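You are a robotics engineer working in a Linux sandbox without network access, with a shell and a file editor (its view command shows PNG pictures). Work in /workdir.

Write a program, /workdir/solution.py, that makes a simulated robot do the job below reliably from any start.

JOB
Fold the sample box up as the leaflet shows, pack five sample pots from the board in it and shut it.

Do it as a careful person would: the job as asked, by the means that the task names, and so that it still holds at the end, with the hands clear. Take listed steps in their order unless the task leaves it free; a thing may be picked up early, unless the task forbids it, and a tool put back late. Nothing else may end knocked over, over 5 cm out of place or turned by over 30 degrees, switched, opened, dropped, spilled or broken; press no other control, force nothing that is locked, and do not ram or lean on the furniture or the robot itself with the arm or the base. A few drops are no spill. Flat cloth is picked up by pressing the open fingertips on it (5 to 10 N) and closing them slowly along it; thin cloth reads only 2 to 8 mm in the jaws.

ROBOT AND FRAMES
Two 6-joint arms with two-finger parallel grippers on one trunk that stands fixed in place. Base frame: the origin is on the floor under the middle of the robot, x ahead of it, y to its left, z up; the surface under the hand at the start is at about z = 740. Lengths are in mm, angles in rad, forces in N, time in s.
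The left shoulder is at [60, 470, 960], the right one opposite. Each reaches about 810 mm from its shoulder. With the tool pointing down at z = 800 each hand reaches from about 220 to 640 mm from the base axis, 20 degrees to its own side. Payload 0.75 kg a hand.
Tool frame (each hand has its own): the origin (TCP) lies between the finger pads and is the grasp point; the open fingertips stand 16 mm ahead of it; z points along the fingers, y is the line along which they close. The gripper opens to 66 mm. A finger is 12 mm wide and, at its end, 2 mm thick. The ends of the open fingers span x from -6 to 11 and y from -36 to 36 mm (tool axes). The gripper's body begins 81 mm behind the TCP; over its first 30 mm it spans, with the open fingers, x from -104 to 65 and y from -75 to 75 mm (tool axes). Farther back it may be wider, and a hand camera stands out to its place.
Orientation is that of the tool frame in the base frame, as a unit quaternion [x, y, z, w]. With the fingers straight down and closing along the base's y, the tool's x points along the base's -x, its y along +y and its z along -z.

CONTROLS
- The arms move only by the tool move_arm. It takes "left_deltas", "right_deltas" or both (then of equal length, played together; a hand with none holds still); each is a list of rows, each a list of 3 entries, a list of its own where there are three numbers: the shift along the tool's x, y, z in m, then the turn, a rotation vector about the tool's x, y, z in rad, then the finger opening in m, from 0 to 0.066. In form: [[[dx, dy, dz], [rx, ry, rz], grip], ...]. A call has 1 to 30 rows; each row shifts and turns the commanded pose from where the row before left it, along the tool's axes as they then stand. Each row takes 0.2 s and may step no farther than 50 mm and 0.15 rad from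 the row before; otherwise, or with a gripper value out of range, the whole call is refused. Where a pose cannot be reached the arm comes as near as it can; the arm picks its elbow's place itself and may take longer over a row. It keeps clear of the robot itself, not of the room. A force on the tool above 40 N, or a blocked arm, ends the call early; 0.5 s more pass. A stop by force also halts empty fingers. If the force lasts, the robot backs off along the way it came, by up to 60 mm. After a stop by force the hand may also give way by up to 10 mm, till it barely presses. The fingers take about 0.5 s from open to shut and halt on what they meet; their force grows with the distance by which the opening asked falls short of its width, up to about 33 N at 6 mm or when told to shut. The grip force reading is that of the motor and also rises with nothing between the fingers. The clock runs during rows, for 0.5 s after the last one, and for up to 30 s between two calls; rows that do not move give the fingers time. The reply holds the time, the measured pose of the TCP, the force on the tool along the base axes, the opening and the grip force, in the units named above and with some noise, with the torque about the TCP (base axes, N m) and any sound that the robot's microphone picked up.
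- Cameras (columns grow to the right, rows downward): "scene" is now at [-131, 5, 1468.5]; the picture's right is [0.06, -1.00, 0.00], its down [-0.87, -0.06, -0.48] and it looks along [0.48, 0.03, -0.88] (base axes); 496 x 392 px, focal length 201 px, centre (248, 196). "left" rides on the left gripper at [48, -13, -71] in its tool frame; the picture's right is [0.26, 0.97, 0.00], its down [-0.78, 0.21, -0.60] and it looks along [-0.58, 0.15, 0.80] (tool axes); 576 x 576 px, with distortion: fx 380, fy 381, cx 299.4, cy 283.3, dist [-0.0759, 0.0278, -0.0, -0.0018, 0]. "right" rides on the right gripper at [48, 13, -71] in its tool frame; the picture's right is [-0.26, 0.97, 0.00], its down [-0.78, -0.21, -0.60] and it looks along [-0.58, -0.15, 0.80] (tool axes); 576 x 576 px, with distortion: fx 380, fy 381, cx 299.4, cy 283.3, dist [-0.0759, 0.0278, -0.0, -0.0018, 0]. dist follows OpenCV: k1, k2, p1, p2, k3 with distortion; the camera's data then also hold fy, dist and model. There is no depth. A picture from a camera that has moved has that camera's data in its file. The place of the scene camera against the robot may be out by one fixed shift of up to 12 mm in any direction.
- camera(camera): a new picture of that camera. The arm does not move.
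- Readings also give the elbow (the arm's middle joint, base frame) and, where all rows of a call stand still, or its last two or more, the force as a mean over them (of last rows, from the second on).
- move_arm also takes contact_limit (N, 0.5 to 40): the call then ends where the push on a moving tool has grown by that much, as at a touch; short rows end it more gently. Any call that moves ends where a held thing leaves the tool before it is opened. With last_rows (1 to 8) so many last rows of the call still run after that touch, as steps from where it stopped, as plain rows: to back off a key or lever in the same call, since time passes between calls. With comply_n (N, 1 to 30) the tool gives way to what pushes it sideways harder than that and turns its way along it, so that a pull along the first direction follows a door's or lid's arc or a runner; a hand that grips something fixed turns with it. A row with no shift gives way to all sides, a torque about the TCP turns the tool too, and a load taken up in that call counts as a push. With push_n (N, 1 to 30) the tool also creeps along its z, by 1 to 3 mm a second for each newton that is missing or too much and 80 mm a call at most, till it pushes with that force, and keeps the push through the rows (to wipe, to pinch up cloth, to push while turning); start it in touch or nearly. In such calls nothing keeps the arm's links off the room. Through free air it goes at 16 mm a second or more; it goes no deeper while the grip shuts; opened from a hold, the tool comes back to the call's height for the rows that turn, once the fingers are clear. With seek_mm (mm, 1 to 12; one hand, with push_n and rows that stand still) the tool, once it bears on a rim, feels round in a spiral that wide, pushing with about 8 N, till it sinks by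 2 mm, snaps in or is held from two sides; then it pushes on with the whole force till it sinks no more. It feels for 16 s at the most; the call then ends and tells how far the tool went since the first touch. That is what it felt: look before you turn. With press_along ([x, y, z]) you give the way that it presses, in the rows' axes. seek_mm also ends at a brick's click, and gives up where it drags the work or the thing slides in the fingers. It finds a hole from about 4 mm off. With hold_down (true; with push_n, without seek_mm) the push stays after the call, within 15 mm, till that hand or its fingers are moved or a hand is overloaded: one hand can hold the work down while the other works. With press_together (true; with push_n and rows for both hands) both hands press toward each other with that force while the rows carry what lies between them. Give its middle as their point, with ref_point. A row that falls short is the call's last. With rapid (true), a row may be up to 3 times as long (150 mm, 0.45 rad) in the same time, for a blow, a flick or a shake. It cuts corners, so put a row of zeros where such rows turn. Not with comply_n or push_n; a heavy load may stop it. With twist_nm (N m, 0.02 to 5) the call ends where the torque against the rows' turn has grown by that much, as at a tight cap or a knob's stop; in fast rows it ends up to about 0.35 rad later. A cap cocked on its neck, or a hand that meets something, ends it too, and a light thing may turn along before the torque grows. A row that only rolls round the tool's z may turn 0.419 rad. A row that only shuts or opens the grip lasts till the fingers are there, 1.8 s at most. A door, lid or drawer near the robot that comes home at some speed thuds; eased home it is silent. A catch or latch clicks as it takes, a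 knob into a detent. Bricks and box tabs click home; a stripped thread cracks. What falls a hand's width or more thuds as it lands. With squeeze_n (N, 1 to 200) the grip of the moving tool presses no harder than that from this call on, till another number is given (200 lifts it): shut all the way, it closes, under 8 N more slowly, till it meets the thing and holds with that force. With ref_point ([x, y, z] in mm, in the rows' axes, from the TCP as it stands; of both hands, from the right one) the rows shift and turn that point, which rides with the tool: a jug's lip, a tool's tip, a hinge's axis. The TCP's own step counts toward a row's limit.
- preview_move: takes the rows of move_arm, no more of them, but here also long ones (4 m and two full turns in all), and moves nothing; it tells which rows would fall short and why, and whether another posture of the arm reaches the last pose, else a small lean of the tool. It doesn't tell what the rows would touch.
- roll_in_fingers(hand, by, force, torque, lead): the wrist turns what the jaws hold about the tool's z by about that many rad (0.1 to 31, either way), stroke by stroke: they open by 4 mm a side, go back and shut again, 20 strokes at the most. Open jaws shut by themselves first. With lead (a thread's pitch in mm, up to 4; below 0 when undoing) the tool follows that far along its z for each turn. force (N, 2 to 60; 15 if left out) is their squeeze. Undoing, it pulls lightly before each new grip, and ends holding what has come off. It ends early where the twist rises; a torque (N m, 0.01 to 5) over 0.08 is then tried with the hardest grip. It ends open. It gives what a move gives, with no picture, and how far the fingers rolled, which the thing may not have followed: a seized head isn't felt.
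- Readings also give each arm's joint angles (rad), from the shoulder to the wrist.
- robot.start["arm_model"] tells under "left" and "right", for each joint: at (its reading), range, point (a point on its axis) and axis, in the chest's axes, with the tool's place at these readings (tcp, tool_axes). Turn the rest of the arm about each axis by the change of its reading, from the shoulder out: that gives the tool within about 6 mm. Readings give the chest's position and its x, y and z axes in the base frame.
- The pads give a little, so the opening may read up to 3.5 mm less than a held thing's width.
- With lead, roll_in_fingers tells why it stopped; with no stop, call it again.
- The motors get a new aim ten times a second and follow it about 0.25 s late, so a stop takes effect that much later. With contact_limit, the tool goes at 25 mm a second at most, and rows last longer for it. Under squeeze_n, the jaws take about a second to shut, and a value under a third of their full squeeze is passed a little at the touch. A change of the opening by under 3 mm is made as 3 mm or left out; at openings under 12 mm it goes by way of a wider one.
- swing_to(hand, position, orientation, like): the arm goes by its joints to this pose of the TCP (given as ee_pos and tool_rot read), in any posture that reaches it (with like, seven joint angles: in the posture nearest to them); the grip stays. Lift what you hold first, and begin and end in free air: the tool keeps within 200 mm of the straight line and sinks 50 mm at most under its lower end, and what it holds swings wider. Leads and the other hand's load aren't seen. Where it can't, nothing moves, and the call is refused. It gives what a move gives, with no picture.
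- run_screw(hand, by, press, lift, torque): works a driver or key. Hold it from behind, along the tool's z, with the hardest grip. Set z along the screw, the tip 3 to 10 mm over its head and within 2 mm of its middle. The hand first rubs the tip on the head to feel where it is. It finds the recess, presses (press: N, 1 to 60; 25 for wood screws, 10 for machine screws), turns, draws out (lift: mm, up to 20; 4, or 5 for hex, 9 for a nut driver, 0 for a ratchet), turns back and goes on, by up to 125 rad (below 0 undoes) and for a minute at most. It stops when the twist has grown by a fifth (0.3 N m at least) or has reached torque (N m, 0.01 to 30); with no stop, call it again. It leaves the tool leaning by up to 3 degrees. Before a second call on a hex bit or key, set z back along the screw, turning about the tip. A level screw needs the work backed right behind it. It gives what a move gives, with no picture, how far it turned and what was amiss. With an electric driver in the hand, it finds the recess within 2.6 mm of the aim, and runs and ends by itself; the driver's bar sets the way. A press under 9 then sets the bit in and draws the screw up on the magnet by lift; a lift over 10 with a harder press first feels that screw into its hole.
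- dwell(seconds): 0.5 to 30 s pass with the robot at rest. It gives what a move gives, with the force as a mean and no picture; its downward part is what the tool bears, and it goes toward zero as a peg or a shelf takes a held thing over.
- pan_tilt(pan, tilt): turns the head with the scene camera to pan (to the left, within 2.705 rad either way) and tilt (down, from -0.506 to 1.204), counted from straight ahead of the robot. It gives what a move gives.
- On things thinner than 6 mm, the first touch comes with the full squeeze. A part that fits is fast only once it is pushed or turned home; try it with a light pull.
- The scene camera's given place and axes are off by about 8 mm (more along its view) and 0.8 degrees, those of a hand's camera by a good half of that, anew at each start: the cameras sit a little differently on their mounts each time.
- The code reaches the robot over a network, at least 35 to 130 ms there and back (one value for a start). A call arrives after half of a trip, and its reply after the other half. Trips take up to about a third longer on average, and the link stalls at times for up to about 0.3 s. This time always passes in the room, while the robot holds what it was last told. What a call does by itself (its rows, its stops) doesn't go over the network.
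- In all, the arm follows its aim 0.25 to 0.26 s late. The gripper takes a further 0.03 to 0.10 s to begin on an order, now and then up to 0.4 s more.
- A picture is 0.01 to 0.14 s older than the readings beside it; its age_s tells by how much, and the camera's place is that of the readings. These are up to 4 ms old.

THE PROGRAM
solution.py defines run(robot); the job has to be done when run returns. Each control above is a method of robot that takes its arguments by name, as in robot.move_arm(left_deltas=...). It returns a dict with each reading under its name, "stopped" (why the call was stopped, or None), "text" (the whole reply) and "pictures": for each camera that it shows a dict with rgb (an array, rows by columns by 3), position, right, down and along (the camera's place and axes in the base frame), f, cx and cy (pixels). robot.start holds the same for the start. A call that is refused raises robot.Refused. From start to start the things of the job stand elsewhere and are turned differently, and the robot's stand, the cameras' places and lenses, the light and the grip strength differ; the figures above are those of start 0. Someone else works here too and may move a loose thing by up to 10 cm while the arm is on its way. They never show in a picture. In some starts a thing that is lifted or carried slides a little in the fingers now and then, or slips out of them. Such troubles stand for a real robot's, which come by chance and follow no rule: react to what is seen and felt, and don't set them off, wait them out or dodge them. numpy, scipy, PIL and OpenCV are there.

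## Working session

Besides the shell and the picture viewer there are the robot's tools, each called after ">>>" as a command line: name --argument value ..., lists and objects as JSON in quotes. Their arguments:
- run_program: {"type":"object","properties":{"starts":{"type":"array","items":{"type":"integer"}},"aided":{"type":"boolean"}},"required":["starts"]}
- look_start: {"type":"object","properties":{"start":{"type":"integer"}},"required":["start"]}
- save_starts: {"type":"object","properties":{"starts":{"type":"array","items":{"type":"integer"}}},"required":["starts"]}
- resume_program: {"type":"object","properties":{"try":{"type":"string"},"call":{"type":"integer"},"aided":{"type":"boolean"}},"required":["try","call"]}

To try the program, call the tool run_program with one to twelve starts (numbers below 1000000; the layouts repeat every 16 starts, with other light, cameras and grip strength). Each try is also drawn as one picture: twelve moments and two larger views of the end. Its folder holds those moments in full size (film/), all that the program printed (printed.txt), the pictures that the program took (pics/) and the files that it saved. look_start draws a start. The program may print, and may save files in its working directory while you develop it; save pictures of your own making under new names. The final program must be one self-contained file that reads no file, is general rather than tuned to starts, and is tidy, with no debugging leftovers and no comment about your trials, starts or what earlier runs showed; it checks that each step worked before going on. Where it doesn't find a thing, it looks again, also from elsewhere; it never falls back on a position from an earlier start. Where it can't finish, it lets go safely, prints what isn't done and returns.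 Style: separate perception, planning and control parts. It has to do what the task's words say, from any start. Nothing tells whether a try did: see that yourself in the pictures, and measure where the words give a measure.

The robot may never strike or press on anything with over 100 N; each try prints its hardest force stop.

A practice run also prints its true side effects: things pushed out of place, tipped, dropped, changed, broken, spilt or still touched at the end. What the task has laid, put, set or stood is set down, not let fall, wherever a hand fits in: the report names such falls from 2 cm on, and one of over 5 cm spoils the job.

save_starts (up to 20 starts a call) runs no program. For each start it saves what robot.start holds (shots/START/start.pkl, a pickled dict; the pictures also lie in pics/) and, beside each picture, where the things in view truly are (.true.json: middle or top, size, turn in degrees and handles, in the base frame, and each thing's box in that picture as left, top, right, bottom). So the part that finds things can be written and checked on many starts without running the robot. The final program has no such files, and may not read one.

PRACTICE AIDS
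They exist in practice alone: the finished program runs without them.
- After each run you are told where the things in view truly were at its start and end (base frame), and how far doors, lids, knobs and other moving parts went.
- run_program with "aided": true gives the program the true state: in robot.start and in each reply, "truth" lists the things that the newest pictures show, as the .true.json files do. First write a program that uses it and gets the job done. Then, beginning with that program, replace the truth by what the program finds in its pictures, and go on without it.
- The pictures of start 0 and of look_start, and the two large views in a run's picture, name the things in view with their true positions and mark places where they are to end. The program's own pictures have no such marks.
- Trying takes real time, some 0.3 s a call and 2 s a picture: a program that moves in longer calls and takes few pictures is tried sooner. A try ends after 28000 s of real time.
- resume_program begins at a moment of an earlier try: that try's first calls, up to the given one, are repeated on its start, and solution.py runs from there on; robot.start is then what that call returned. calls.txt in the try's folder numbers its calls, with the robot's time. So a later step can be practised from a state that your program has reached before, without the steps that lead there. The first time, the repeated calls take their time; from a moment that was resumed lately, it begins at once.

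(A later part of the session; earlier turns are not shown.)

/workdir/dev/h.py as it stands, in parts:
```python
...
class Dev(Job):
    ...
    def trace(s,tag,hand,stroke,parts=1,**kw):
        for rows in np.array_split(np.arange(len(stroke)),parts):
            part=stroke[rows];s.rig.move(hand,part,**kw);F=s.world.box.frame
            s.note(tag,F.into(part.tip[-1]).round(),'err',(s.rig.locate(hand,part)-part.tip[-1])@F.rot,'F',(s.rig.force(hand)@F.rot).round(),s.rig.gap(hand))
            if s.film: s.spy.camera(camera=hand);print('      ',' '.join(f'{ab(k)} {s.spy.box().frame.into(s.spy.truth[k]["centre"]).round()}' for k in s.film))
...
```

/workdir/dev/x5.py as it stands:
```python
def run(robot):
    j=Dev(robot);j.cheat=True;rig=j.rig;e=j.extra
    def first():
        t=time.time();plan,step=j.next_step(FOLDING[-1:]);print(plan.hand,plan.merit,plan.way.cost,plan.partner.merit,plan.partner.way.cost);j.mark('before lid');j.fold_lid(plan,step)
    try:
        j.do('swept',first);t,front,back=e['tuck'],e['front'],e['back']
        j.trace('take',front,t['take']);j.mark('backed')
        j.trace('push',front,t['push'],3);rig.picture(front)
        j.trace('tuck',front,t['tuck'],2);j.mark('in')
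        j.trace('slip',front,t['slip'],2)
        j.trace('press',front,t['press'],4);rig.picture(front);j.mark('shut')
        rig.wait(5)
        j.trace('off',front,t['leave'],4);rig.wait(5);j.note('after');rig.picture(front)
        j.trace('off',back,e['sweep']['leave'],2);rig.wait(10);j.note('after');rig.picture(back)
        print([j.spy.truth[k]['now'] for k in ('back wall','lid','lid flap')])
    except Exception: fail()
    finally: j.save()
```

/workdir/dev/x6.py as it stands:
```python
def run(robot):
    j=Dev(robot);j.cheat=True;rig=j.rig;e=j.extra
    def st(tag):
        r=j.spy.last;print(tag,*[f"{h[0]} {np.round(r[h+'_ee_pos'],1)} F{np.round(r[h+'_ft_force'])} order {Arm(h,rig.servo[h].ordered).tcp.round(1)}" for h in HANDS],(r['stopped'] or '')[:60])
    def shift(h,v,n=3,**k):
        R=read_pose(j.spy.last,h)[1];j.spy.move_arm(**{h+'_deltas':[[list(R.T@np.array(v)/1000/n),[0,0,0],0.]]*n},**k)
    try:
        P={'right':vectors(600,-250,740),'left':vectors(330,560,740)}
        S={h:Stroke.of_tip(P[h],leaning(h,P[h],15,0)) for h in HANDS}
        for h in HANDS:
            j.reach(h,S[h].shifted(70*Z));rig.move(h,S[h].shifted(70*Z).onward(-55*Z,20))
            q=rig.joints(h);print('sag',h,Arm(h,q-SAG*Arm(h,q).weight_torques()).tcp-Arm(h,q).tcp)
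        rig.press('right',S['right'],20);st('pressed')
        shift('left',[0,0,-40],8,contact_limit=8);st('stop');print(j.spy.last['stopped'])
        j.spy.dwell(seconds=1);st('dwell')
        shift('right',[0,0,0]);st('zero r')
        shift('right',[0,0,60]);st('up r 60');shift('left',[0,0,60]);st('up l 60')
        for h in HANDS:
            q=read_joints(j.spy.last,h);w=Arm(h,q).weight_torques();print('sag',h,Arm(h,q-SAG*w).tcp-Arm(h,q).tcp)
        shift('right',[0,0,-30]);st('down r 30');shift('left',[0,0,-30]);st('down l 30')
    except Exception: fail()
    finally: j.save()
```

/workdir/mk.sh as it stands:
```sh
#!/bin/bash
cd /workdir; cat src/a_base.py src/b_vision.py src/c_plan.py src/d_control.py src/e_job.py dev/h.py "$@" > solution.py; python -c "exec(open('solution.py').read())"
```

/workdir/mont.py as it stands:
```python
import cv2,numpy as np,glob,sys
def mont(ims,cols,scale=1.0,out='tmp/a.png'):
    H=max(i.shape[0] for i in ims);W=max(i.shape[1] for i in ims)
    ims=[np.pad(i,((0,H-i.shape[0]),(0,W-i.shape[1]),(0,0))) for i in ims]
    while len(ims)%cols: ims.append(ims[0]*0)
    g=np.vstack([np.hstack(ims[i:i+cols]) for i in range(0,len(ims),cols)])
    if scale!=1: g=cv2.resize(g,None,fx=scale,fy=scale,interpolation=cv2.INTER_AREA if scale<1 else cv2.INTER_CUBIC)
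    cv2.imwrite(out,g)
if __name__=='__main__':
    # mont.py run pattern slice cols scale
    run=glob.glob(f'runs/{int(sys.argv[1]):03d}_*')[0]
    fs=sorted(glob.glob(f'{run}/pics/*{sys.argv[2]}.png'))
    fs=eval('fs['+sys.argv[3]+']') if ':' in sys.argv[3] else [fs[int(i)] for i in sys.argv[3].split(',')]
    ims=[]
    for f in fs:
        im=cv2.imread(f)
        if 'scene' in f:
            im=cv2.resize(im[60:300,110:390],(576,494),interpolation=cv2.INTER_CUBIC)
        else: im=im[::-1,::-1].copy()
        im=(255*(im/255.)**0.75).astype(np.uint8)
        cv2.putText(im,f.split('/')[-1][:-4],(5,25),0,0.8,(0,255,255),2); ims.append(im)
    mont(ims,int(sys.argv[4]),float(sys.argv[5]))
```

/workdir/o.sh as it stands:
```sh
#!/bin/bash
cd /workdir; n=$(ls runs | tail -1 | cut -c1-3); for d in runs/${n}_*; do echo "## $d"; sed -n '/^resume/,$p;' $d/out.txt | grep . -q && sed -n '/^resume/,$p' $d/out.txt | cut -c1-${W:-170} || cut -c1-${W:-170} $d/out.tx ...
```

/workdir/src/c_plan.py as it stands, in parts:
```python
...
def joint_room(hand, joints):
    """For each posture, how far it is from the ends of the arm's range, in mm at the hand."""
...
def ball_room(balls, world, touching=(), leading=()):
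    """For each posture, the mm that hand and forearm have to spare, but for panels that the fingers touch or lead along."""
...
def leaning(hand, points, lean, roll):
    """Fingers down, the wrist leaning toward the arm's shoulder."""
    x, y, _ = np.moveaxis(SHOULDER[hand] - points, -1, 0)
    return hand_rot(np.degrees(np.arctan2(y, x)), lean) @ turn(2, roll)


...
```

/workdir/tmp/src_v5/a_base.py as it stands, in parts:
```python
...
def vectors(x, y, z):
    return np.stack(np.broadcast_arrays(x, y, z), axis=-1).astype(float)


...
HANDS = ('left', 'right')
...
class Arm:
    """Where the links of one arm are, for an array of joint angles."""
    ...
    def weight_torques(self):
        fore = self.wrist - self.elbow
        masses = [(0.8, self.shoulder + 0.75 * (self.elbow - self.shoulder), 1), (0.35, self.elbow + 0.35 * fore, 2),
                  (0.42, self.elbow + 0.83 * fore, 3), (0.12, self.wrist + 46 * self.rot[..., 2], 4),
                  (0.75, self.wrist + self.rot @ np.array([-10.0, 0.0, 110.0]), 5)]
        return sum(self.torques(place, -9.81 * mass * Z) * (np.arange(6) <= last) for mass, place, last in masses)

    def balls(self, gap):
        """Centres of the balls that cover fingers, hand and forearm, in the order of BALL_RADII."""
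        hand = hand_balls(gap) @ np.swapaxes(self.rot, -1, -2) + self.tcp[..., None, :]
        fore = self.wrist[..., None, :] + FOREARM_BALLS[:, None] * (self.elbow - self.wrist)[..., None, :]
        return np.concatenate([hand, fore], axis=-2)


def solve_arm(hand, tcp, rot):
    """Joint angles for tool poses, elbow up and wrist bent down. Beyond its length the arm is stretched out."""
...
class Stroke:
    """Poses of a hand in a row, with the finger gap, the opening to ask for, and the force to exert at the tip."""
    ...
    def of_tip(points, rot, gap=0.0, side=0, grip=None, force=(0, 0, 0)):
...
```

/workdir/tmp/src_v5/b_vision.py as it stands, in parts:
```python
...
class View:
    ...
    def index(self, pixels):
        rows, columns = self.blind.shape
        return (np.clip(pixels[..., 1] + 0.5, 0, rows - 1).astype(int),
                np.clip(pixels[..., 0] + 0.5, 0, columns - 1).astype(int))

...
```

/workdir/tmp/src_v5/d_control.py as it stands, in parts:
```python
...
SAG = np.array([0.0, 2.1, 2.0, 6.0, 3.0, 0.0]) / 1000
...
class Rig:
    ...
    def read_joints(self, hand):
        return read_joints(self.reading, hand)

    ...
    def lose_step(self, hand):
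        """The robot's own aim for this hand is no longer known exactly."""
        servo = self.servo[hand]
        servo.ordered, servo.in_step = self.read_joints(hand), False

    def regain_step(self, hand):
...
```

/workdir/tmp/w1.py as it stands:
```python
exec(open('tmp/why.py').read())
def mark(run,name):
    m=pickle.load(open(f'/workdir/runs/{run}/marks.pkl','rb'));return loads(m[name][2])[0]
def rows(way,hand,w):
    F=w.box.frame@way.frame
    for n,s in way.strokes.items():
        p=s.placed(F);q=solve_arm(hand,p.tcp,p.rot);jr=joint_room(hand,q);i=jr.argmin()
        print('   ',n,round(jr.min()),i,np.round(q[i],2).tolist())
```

>>> resume_program --try "081_start7" --call 573 --aided true

```text
start 7: the program ran to its end; ended at 1408 s after 1 calls; force stops 0; side effects: none; picture: runs/083_start7/film.png
truly, at the start (base frame, mm): sample box middle [404.0, 277.0, 741.0], turned -96.0 degrees; sample pot middle [378.0, 3.0, 761.0], turned -148.0 degrees; sample box inside top [405.0, 277.0, 743.0], turned -96.0 degrees; sample pot middle [453.0, -127.0, 761.0], turned -97.0 degrees; sample pot middle [453.0, -37.0, 761.0], turned -114.0 degrees; sample pot middle [528.0, -77.0, 761.0], turned -80.0 degrees; sample pot middle [378.0, -87.0, 761.0], turned -131.0 degrees; sample box front wall middle [305.0, 288.0, 741.0], turned to -0.0 degrees (shut 90.0, open 0.0); sample box wall top middle [278.0, 291.0, 741.0], turned to -0.0 degrees (shut 90.0, open 0.0); sample box right side middle [389.0, 151.0, 741.0], turned to 0.0 degrees (shut 90.0, open 0.0); sample box inner wall middle [251.0, 294.0, 741.0], turned to -0.0 degrees (shut 90.0, open 0.0); sample box right front ear middle [290.0, 163.0, 741.0], turned to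 -0.0 degrees (shut 90.0, open 0.0); sample box back wall middle [502.0, 266.0, 741.0], turned to -0.0 degrees (shut 90.0, open 0.0); sample box left side middle [418.0, 402.0, 741.0], turned to 0.0 degrees (shut 90.0, open 0.0); sample box left front ear middle [318.0, 413.0, 741.0], turned to -0.0 degrees (shut 90.0, open 0.0); sample box right back ear middle [487.0, 140.0, 741.0], turned to 0.0 degrees (shut 90.0, open 0.0)
truly, at the end (base frame, mm): sample box middle [343.0, 163.0, 741.0], turned -18.0 degrees; sample pot middle [302.0, 203.0, 755.0], turned 132.0 degrees; sample box inside top [343.0, 165.0, 743.0], turned -18.0 degrees; sample pot middle [400.0, 175.0, 755.0], turned -45.0 degrees; sample pot middle [337.0, 165.0, 755.0], turned 72.0 degrees; sample pot middle [286.0, 157.0, 755.0], turned -104.0 degrees; sample pot middle [381.0, 127.0, 755.0], turned -115.0 degrees; sample box lid flap middle [406.0, 360.0, 888.0], turned to 62.7 degrees (shut 90.0, open 0.0); sample box left lid wing middle [297.0, 337.0, 837.0], turned to 90.0 degrees (shut 90.0, open 0.0); sample box lid middle [392.0, 317.0, 821.0], turned to 0.2 degrees (shut 90.0, open 0.0); sample box left back ear middle [294.0, 255.0, 766.0], turned to 86.8 degrees (shut 90.0, open 0.0); sample box right lid wing middle [479.0, 278.0, 837.0], turned to 99.4 degrees (shut 90.0, open 0.0); sample box back wall middle [371.0, 251.0, 758.0], turned to 42.4 degrees (shut 90.0, open 0.0); work light head middle [301.0, -700.0, 1293.0], turned to 35.0 degrees (shut -45.0, open 45.0); sample box right back ear middle [436.0, 210.0, 766.0], turned to 85.6 degrees (shut 90.0, open 0.0); sample box left side middle [246.0, 195.0, 766.0], turned to 89.7 degrees (shut 90.0, open 0.0)
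truly, parts that move: sample box front wall turns from 90 (shut) to 0 (open) degrees: -0 at the start, -0 to 89.4 on the way, 89.4 at the end; sample box wall top turns from 90 (shut) to 0 (open) degrees: -0 at the start, -0 to 91 on the way, 90.9 at the end; sample box right side turns from 90 (shut) to 0 (open) degrees: 0 at the start, 0 to 89.4 on the way, 89.3 at the end; sample box inner wall turns from 90 (shut) to 0 (open) degrees: -0 at the start, -0 to 88.2 on the way, 88.2 at the end; sample box right front ear turns from 90 (shut) to 0 (open) degrees: -0 at the start, -0 to 89.6 on the way, 89.6 at the end; sample box back wall turns from 90 (shut) to 0 (open) degrees: -0 at the start, -0 to 42.7 on the way, 42.4 at the end; sample box left side turns from 90 (shut) to 0 (open) degrees: 0 at the start, 0 to 89.7 on the way, 89.7 at the end; sample box left front ear turns from 90 (shut) to 0 (open) degrees: -0 at the start, -0 to -0 on the way, -0 at the end
Traceback (most recent call last): | File "solution.py", line 2316, in run | File "solution.py", line 1845, in move | File "solution.py", line 1769, in follow | <run_path>.Trouble: a pose is beyond the reach of the left arm
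```

```bash
cd /workdir && W=260 ./o.sh
```

```text
## runs/083_start7
resume before lid 1402.2 1402.3
Traceback (most recent call last):
  File "solution.py", line 2316, in run
    j.reach(h,S[h].shifted(70*Z));rig.move(h,S[h].shifted(70*Z).onward(-55*Z,20))
                                  ~~~~~~~~^^^^^^^^^^^^^^^^^^^^^^^^^^^^^^^^^^^^^^^
  File "solution.py", line 1845, in move
    if not self.follow(hand, stroke, **options):
           ~~~~~~~~~~~^^^^^^^^^^^^^^^^^^^^^^^^^
  File "solution.py", line 1769, in follow
    raise Trouble(f'a pose is beyond the reach of the {hand} arm')
<run_path>.Trouble: a pose is beyond the reach of the left arm
```

```bash
cd /workdir && sed -i "s/vectors(330,560,740)/vectors(420,500,740)/; s/leaning(h,P\[h\],15,0)/leaning(h,P[h],15*(h=='right'),90)/" dev/x6.py && ./mk.sh dev/x6.py && cat > tmp/l2.py <<'E'
exec(open('tmp/w1.py').read())
print=builtins.print
w=mark('081_start7','before lid')['world'];print(w.leaflet,w.board)
P={'right':vectors(600,-250,740),'left':vectors(420,500,740)}
for h in HANDS:
    s=Stroke.of_tip(P[h],leaning(h,P[h],15*(h=='right'),90));q=solve_arm(h,s.tcp,s.rot);print(joint_room(h,q),ball_room(Arm(h,q).balls(0.),w))
E
python tmp/l2.py
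```

```text
[ 722.7  662.1 -103.7] [432.5 -67.   62.6]
[56.6] [53.3]
[43.9] [60.5]
```

>>> resume_program --try "081_start7" --call 573 --aided true

```text
start 7: the program ran to its end; ended at 1426 s after 13 calls; force stops 0; side effects: none; picture: runs/084_start7/film.png
truly, at the start (base frame, mm): sample box middle [404.0, 277.0, 741.0], turned -96.0 degrees; sample pot middle [378.0, 3.0, 761.0], turned -148.0 degrees; sample box inside top [405.0, 277.0, 743.0], turned -96.0 degrees; sample pot middle [453.0, -127.0, 761.0], turned -97.0 degrees; sample pot middle [453.0, -37.0, 761.0], turned -114.0 degrees; sample pot middle [528.0, -77.0, 761.0], turned -80.0 degrees; sample pot middle [378.0, -87.0, 761.0], turned -131.0 degrees; sample box front wall middle [305.0, 288.0, 741.0], turned to -0.0 degrees (shut 90.0, open 0.0); sample box wall top middle [278.0, 291.0, 741.0], turned to -0.0 degrees (shut 90.0, open 0.0); sample box right side middle [389.0, 151.0, 741.0], turned to 0.0 degrees (shut 90.0, open 0.0); sample box inner wall middle [251.0, 294.0, 741.0], turned to -0.0 degrees (shut 90.0, open 0.0); sample box right front ear middle [290.0, 163.0, 741.0], turned to -0.0 degrees (shut 90.0, open 0.0); sample box back wall middle [502.0, 266.0, 741.0], turned to -0.0 degrees (shut 90.0, open 0.0); sample box left side middle [418.0, 402.0, 741.0], turned to 0.0 degrees (shut 90.0, open 0.0); sample box left front ear middle [318.0, 413.0, 741.0], turned to -0.0 degrees (shut 90.0, open 0.0); sample box right back ear middle [487.0, 140.0, 741.0], turned to 0.0 degrees (shut 90.0, open 0.0)
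truly, at the end (base frame, mm): sample box middle [343.0, 163.0, 741.0], turned -18.0 degrees; sample pot middle [302.0, 203.0, 755.0], turned 132.0 degrees; sample box inside top [343.0, 165.0, 743.0], turned -18.0 degrees; sample pot middle [400.0, 175.0, 755.0], turned -45.0 degrees; sample pot middle [337.0, 165.0, 755.0], turned 72.0 degrees; sample pot middle [286.0, 157.0, 755.0], turned -104.0 degrees; sample pot middle [381.0, 127.0, 755.0], turned -115.0 degrees; sample box lid flap middle [406.0, 360.0, 888.0], turned to 62.7 degrees (shut 90.0, open 0.0); sample box lid middle [392.0, 317.0, 821.0], turned to 0.2 degrees (shut 90.0, open 0.0); sample box left lid wing middle [297.0, 337.0, 837.0], turned to 90.0 degrees (shut 90.0, open 0.0); sample box right lid wing middle [479.0, 278.0, 837.0], turned to 99.4 degrees (shut 90.0, open 0.0); board middle [434.0, -72.0, 744.0], turned -118.0 degrees; sample box back wall middle [371.0, 251.0, 758.0], turned to 42.4 degrees (shut 90.0, open 0.0); sample box left back ear middle [294.0, 255.0, 766.0], turned to 86.8 degrees (shut 90.0, open 0.0); sample box right back ear middle [436.0, 210.0, 766.0], turned to 85.6 degrees (shut 90.0, open 0.0); box leaflet middle [733.0, 667.0, 873.0], turned -104.0 degrees
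truly, parts that move: sample box front wall turns from 90 (shut) to 0 (open) degrees: -0 at the start, -0 to 89.4 on the way, 89.4 at the end; sample box wall top turns from 90 (shut) to 0 (open) degrees: -0 at the start, -0 to 90.9 on the way, 90.9 at the end; sample box right side turns from 90 (shut) to 0 (open) degrees: 0 at the start, 0 to 89.3 on the way, 89.3 at the end; sample box inner wall turns from 90 (shut) to 0 (open) degrees: -0 at the start, -0 to 88.2 on the way, 88.2 at the end; sample box right front ear turns from 90 (shut) to 0 (open) degrees: -0 at the start, -0 to -0 on the way, -0 at the end; sample box back wall turns from 90 (shut) to 0 (open) degrees: -0 at the start, -0 to 42.4 on the way, 42.4 at the end; sample box left side turns from 90 (shut) to 0 (open) degrees: 0 at the start, 0 to 89.7 on the way, 89.7 at the end; sample box left front ear turns from 90 (shut) to 0 (open) degrees: -0 at the start, -0 to -0 on the way, -0 at the end
```

```bash
cd /workdir && W=260 ./o.sh
```

```text
## runs/084_start7
resume before lid 1402.2 1402.3
sag left [4.7 0.4 5.9]
sag right [ 5.9  2.4 14.5]
pressed l [426.6 495.8 769.4] F[-0. -1.  1.] order [429.9 497.2 770.5] r [ 601.6 -252.2  757.4] F[-10.  -4.  29.] order [ 594.9 -255.8  733.7] 
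      578 move_arm r [ 601.5 -252.   757.6] F[-6. -3. 13.] g0.0 4
      579 move_arm r [ 601.6 -252.2  757.4] F[-10.  -4.  29.] g0.0 2
      580 move_arm l [426.2 496.  754.8] F[-1. -0.  3.] g0.0 8
   STOP 580 move_arm stopped in row 5 (left hand): the force on the tool changed by as much as was asked; the c
stop l [426.2 496.  754.8] F[-1. -0.  3.] order [429.9 497.2 770.5] r [ 601.5 -251.9  757.5] F[-4. -1.  6.] order [ 594.9 -255.8  733.7] stopped in row 5 (left hand): the force on the tool changed 
stopped in row 5 (left hand): the force on the tool changed by as much as was asked; the commanded pose now lies on the row's line, as far along as the tool got
dwell l [426.  496.  754.9] F[ 0. -1.  3.] order [429.9 497.2 770.5] r [ 601.5 -251.8  757.6] F[-1. -0.  1.] order [ 594.9 -255.8  733.7] 
zero r l [426. 496. 755.] F[ 2. -0.  3.] order [429.9 497.2 770.5] r [ 601.5 -251.8  757.7] F[-0.  0.  2.] order [ 594.9 -255.8  733.7] 
up r 60 l [426. 496. 755.] F[0. 0. 2.] order [429.9 497.2 770.5] r [ 597.2 -253.7  802.4] F[ 0.  0. -3.] order [ 594.9 -255.8  733.7] 
up l 60 l [418.2 495.4 806.5] F[-1. -1. -3.] order [429.9 497.2 770.5] r [ 597.1 -253.6  802.9] F[ 2.  0. -3.] order [ 594.9 -255.8  733.7] 
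sag left [4.3 0.3 5.9]
sag right [ 5.2  2.1 14.2]
down r 30 l [418.3 495.4 807. ] F[-1.  0. -3.] order [429.9 497.2 770.5] r [ 603.7 -250.7  795.1] F[-0.  0.  2.] order [ 594.9 -255.8  733.7] 
down l 30 l [425.5 495.9 787.9] F[-0. -0.  2.] order [429.9 497.2 770.5] r [ 603.7 -250.7  794.8] F[-1.  1.  2.] order [ 594.9 -255.8  733.7] 
```

```bash
cd /workdir && python - <<'E'
p='src/d_control.py';s=open(p).read()
s=s.replace('''        """The robot's own aim for this hand is no longer known exactly."""
        servo = self.servo[hand]
        servo.ordered, servo.in_step = self.read_joints(hand), False
''','''        """After a stop the robot holds the arm where it is, without pushing; its aim is no longer known exactly."""
        servo, joints = self.servo[hand], self.read_joints(hand)
        servo.ordered, servo.in_step = joints - SAG * Arm(hand, self.joints(hand)).weight_torques(), False
''')
open(p,'w').write(s)
p='dev/x5.py';s=open(p).read()
a=s.index("        j.trace('take'");b=s.index("        j.trace('slip'")
s=s[:a]+s[b:]
open('dev/x6.py','w').write(s)
E
./mk.sh dev/x6.py
```

```text
(no output)
```

>>> resume_program --try "081_start7" --call 593 --aided true

```text
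start 7: the program ran to its end; ended at 1485 s after 23 calls; force stops 0; side effects: none; picture: runs/085_start7/film.png
truly, at the start (base frame, mm): sample box middle [404.0, 277.0, 741.0], turned -96.0 degrees; sample pot middle [378.0, 3.0, 761.0], turned -148.0 degrees; sample box inside top [405.0, 277.0, 743.0], turned -96.0 degrees; sample pot middle [453.0, -127.0, 761.0], turned -97.0 degrees; sample pot middle [453.0, -37.0, 761.0], turned -114.0 degrees; sample pot middle [528.0, -77.0, 761.0], turned -80.0 degrees; sample pot middle [378.0, -87.0, 761.0], turned -131.0 degrees; sample box front wall middle [305.0, 288.0, 741.0], turned to -0.0 degrees (shut 90.0, open 0.0); sample box wall top middle [278.0, 291.0, 741.0], turned to -0.0 degrees (shut 90.0, open 0.0); sample box right side middle [389.0, 151.0, 741.0], turned to 0.0 degrees (shut 90.0, open 0.0); sample box inner wall middle [251.0, 294.0, 741.0], turned to -0.0 degrees (shut 90.0, open 0.0); sample box right front ear middle [290.0, 163.0, 741.0], turned to -0.0 degrees (shut 90.0, open 0.0); sample box back wall middle [502.0, 266.0, 741.0], turned to -0.0 degrees (shut 90.0, open 0.0); sample box left side middle [418.0, 402.0, 741.0], turned to 0.0 degrees (shut 90.0, open 0.0); sample box left front ear middle [318.0, 413.0, 741.0], turned to -0.0 degrees (shut 90.0, open 0.0); sample box right back ear middle [487.0, 140.0, 741.0], turned to 0.0 degrees (shut 90.0, open 0.0)
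truly, at the end (base frame, mm): sample box inside top [342.0, 162.0, 743.0], turned -18.0 degrees; sample box wall top middle [319.0, 92.0, 790.0], turned to 90.9 degrees (shut 90.0, open 0.0); sample box front wall middle [318.0, 89.0, 766.0], turned to 89.4 degrees (shut 90.0, open 0.0); sample box inner wall middle [321.0, 96.0, 766.0], turned to 88.2 degrees (shut 90.0, open 0.0); sample box back wall middle [365.0, 231.0, 766.0], turned to 87.6 degrees (shut 90.0, open 0.0); sample box lid flap middle [322.0, 100.0, 764.0], turned to 84.6 degrees (shut 90.0, open 0.0); sample box lid middle [344.0, 167.0, 787.0], turned to 95.1 degrees (shut 90.0, open 0.0); sample box right lid wing middle [432.0, 135.0, 769.0], turned to 98.9 degrees (shut 90.0, open 0.0); sample box left lid wing middle [251.0, 195.0, 768.0], turned to 90.0 degrees (shut 90.0, open 0.0); sample box left side middle [245.0, 192.0, 766.0], turned to 89.7 degrees (shut 90.0, open 0.0); sample box right side middle [438.0, 128.0, 766.0], turned to 89.7 degrees (shut 90.0, open 0.0); board middle [434.0, -72.0, 744.0], turned -118.0 degrees
truly, parts that move: sample box front wall turns from 90 (shut) to 0 (open) degrees: -0 at the start, -0 to 89.4 on the way, 89.4 at the end; sample box wall top turns from 90 (shut) to 0 (open) degrees: -0 at the start, -0 to 90.9 on the way, 90.9 at the end; sample box right side turns from 90 (shut) to 0 (open) degrees: 0 at the start, 0 to 89.7 on the way, 89.7 at the end; sample box inner wall turns from 90 (shut) to 0 (open) degrees: -0 at the start, -0 to 88.2 on the way, 88.2 at the end; sample box right front ear turns from 90 (shut) to 0 (open) degrees: -0 at the start, -0 to -0 on the way, -0 at the end; sample box back wall turns from 90 (shut) to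 0 (open) degrees: -0 at the start, -0 to 87.9 on the way, 87.6 at the end; sample box left side turns from 90 (shut) to 0 (open) degrees: 0 at the start, 0 to 89.7 on the way, 89.7 at the end; sample box left front ear turns from 90 (shut) to 0 (open) degrees: -0 at the start, -0 to -0 on the way, -0 at the end
```

```bash
cd /workdir && ./o.sh; python mont.py 85 "t" -3: 3 0.7
```

```text
## runs/085_start7
resume in 1445.3 1445.3
   STOP 594 move_arm stopped in row 3 (right hand): the held thing left the tool; the commanded pose is now the
   slip [  5. -44.  75.] err [-3.1  0.5 -0.9] F [ 2. 10. -1.] 34.6 | 342,161,-18 RS:89 RFE:90 RBE:89 FW:89 WT:91 IW:88 BW:88 LID:82 RLW:99 LF:94 LS:90 LFE:90 LBE:89 LLW:9
   slip [  5. -56.  72.] err [-2.6  1.3  0.3] F [ 1.  9. -1.] 34.6 | 342,160,-18 
   press [  5. -57.  63.] err [-2.4 -0.4 -0.8] F [-0.  2.  2.] 34.6 | 342,160,-18 LID:88 LF:91
   press [  5. -57.  54.] err [-2.1 -0.7 -2. ] F [-0. -0.  3.] 34.6 | 342,160,-18 LID:92 LF:87
   press [  5. -57.  50.] err [-2.  -0.4 -1.3] F [-1.  1.  3.] 34.2 | 342,160,-18 
   press [  5. -57.  48.] err [-2.1 -0.6 -0.6] F [-1.  1.  2.] 34.6 | 342,160,-18 LID:95 LF:85
== shut call 603 t 1454 342,160,-18 
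   off [  5. -57.  56.] err [-1.4 -1.9 -3.9] F [ 2.  8. -3.] 34.2 | 342,160,-18 
   off [  5. -57.  64.] err [-1.5 -3.  -6.9] F [ 0.  1. -3.] 34.2 | 342,160,-18 
   off [  5. -57.  88.] err [-1.  -1.2 -3.9] F [ 0. -1. -3.] 34.2 | 342,160,-18 
   off [  5. -57. 128.] err [-1.4 -0.8 -3. ] F [ 0.  0. -2.] 34.2 | 342,160,-18 
   after | 342,160,-18 
   off [-0. 86. 58.] err [-3.5 -1.2 -2. ] F [ 2.  1. -3.] 59.2 | 342,160,-18 
   off [ -0.  86. 110.] err [-2.1 -0.1 -2.2] F [-0. -0. -3.] 59.2 | 342,160,-18 
   after | 342,160,-18 
[87.6, 95.1, 84.6]
```

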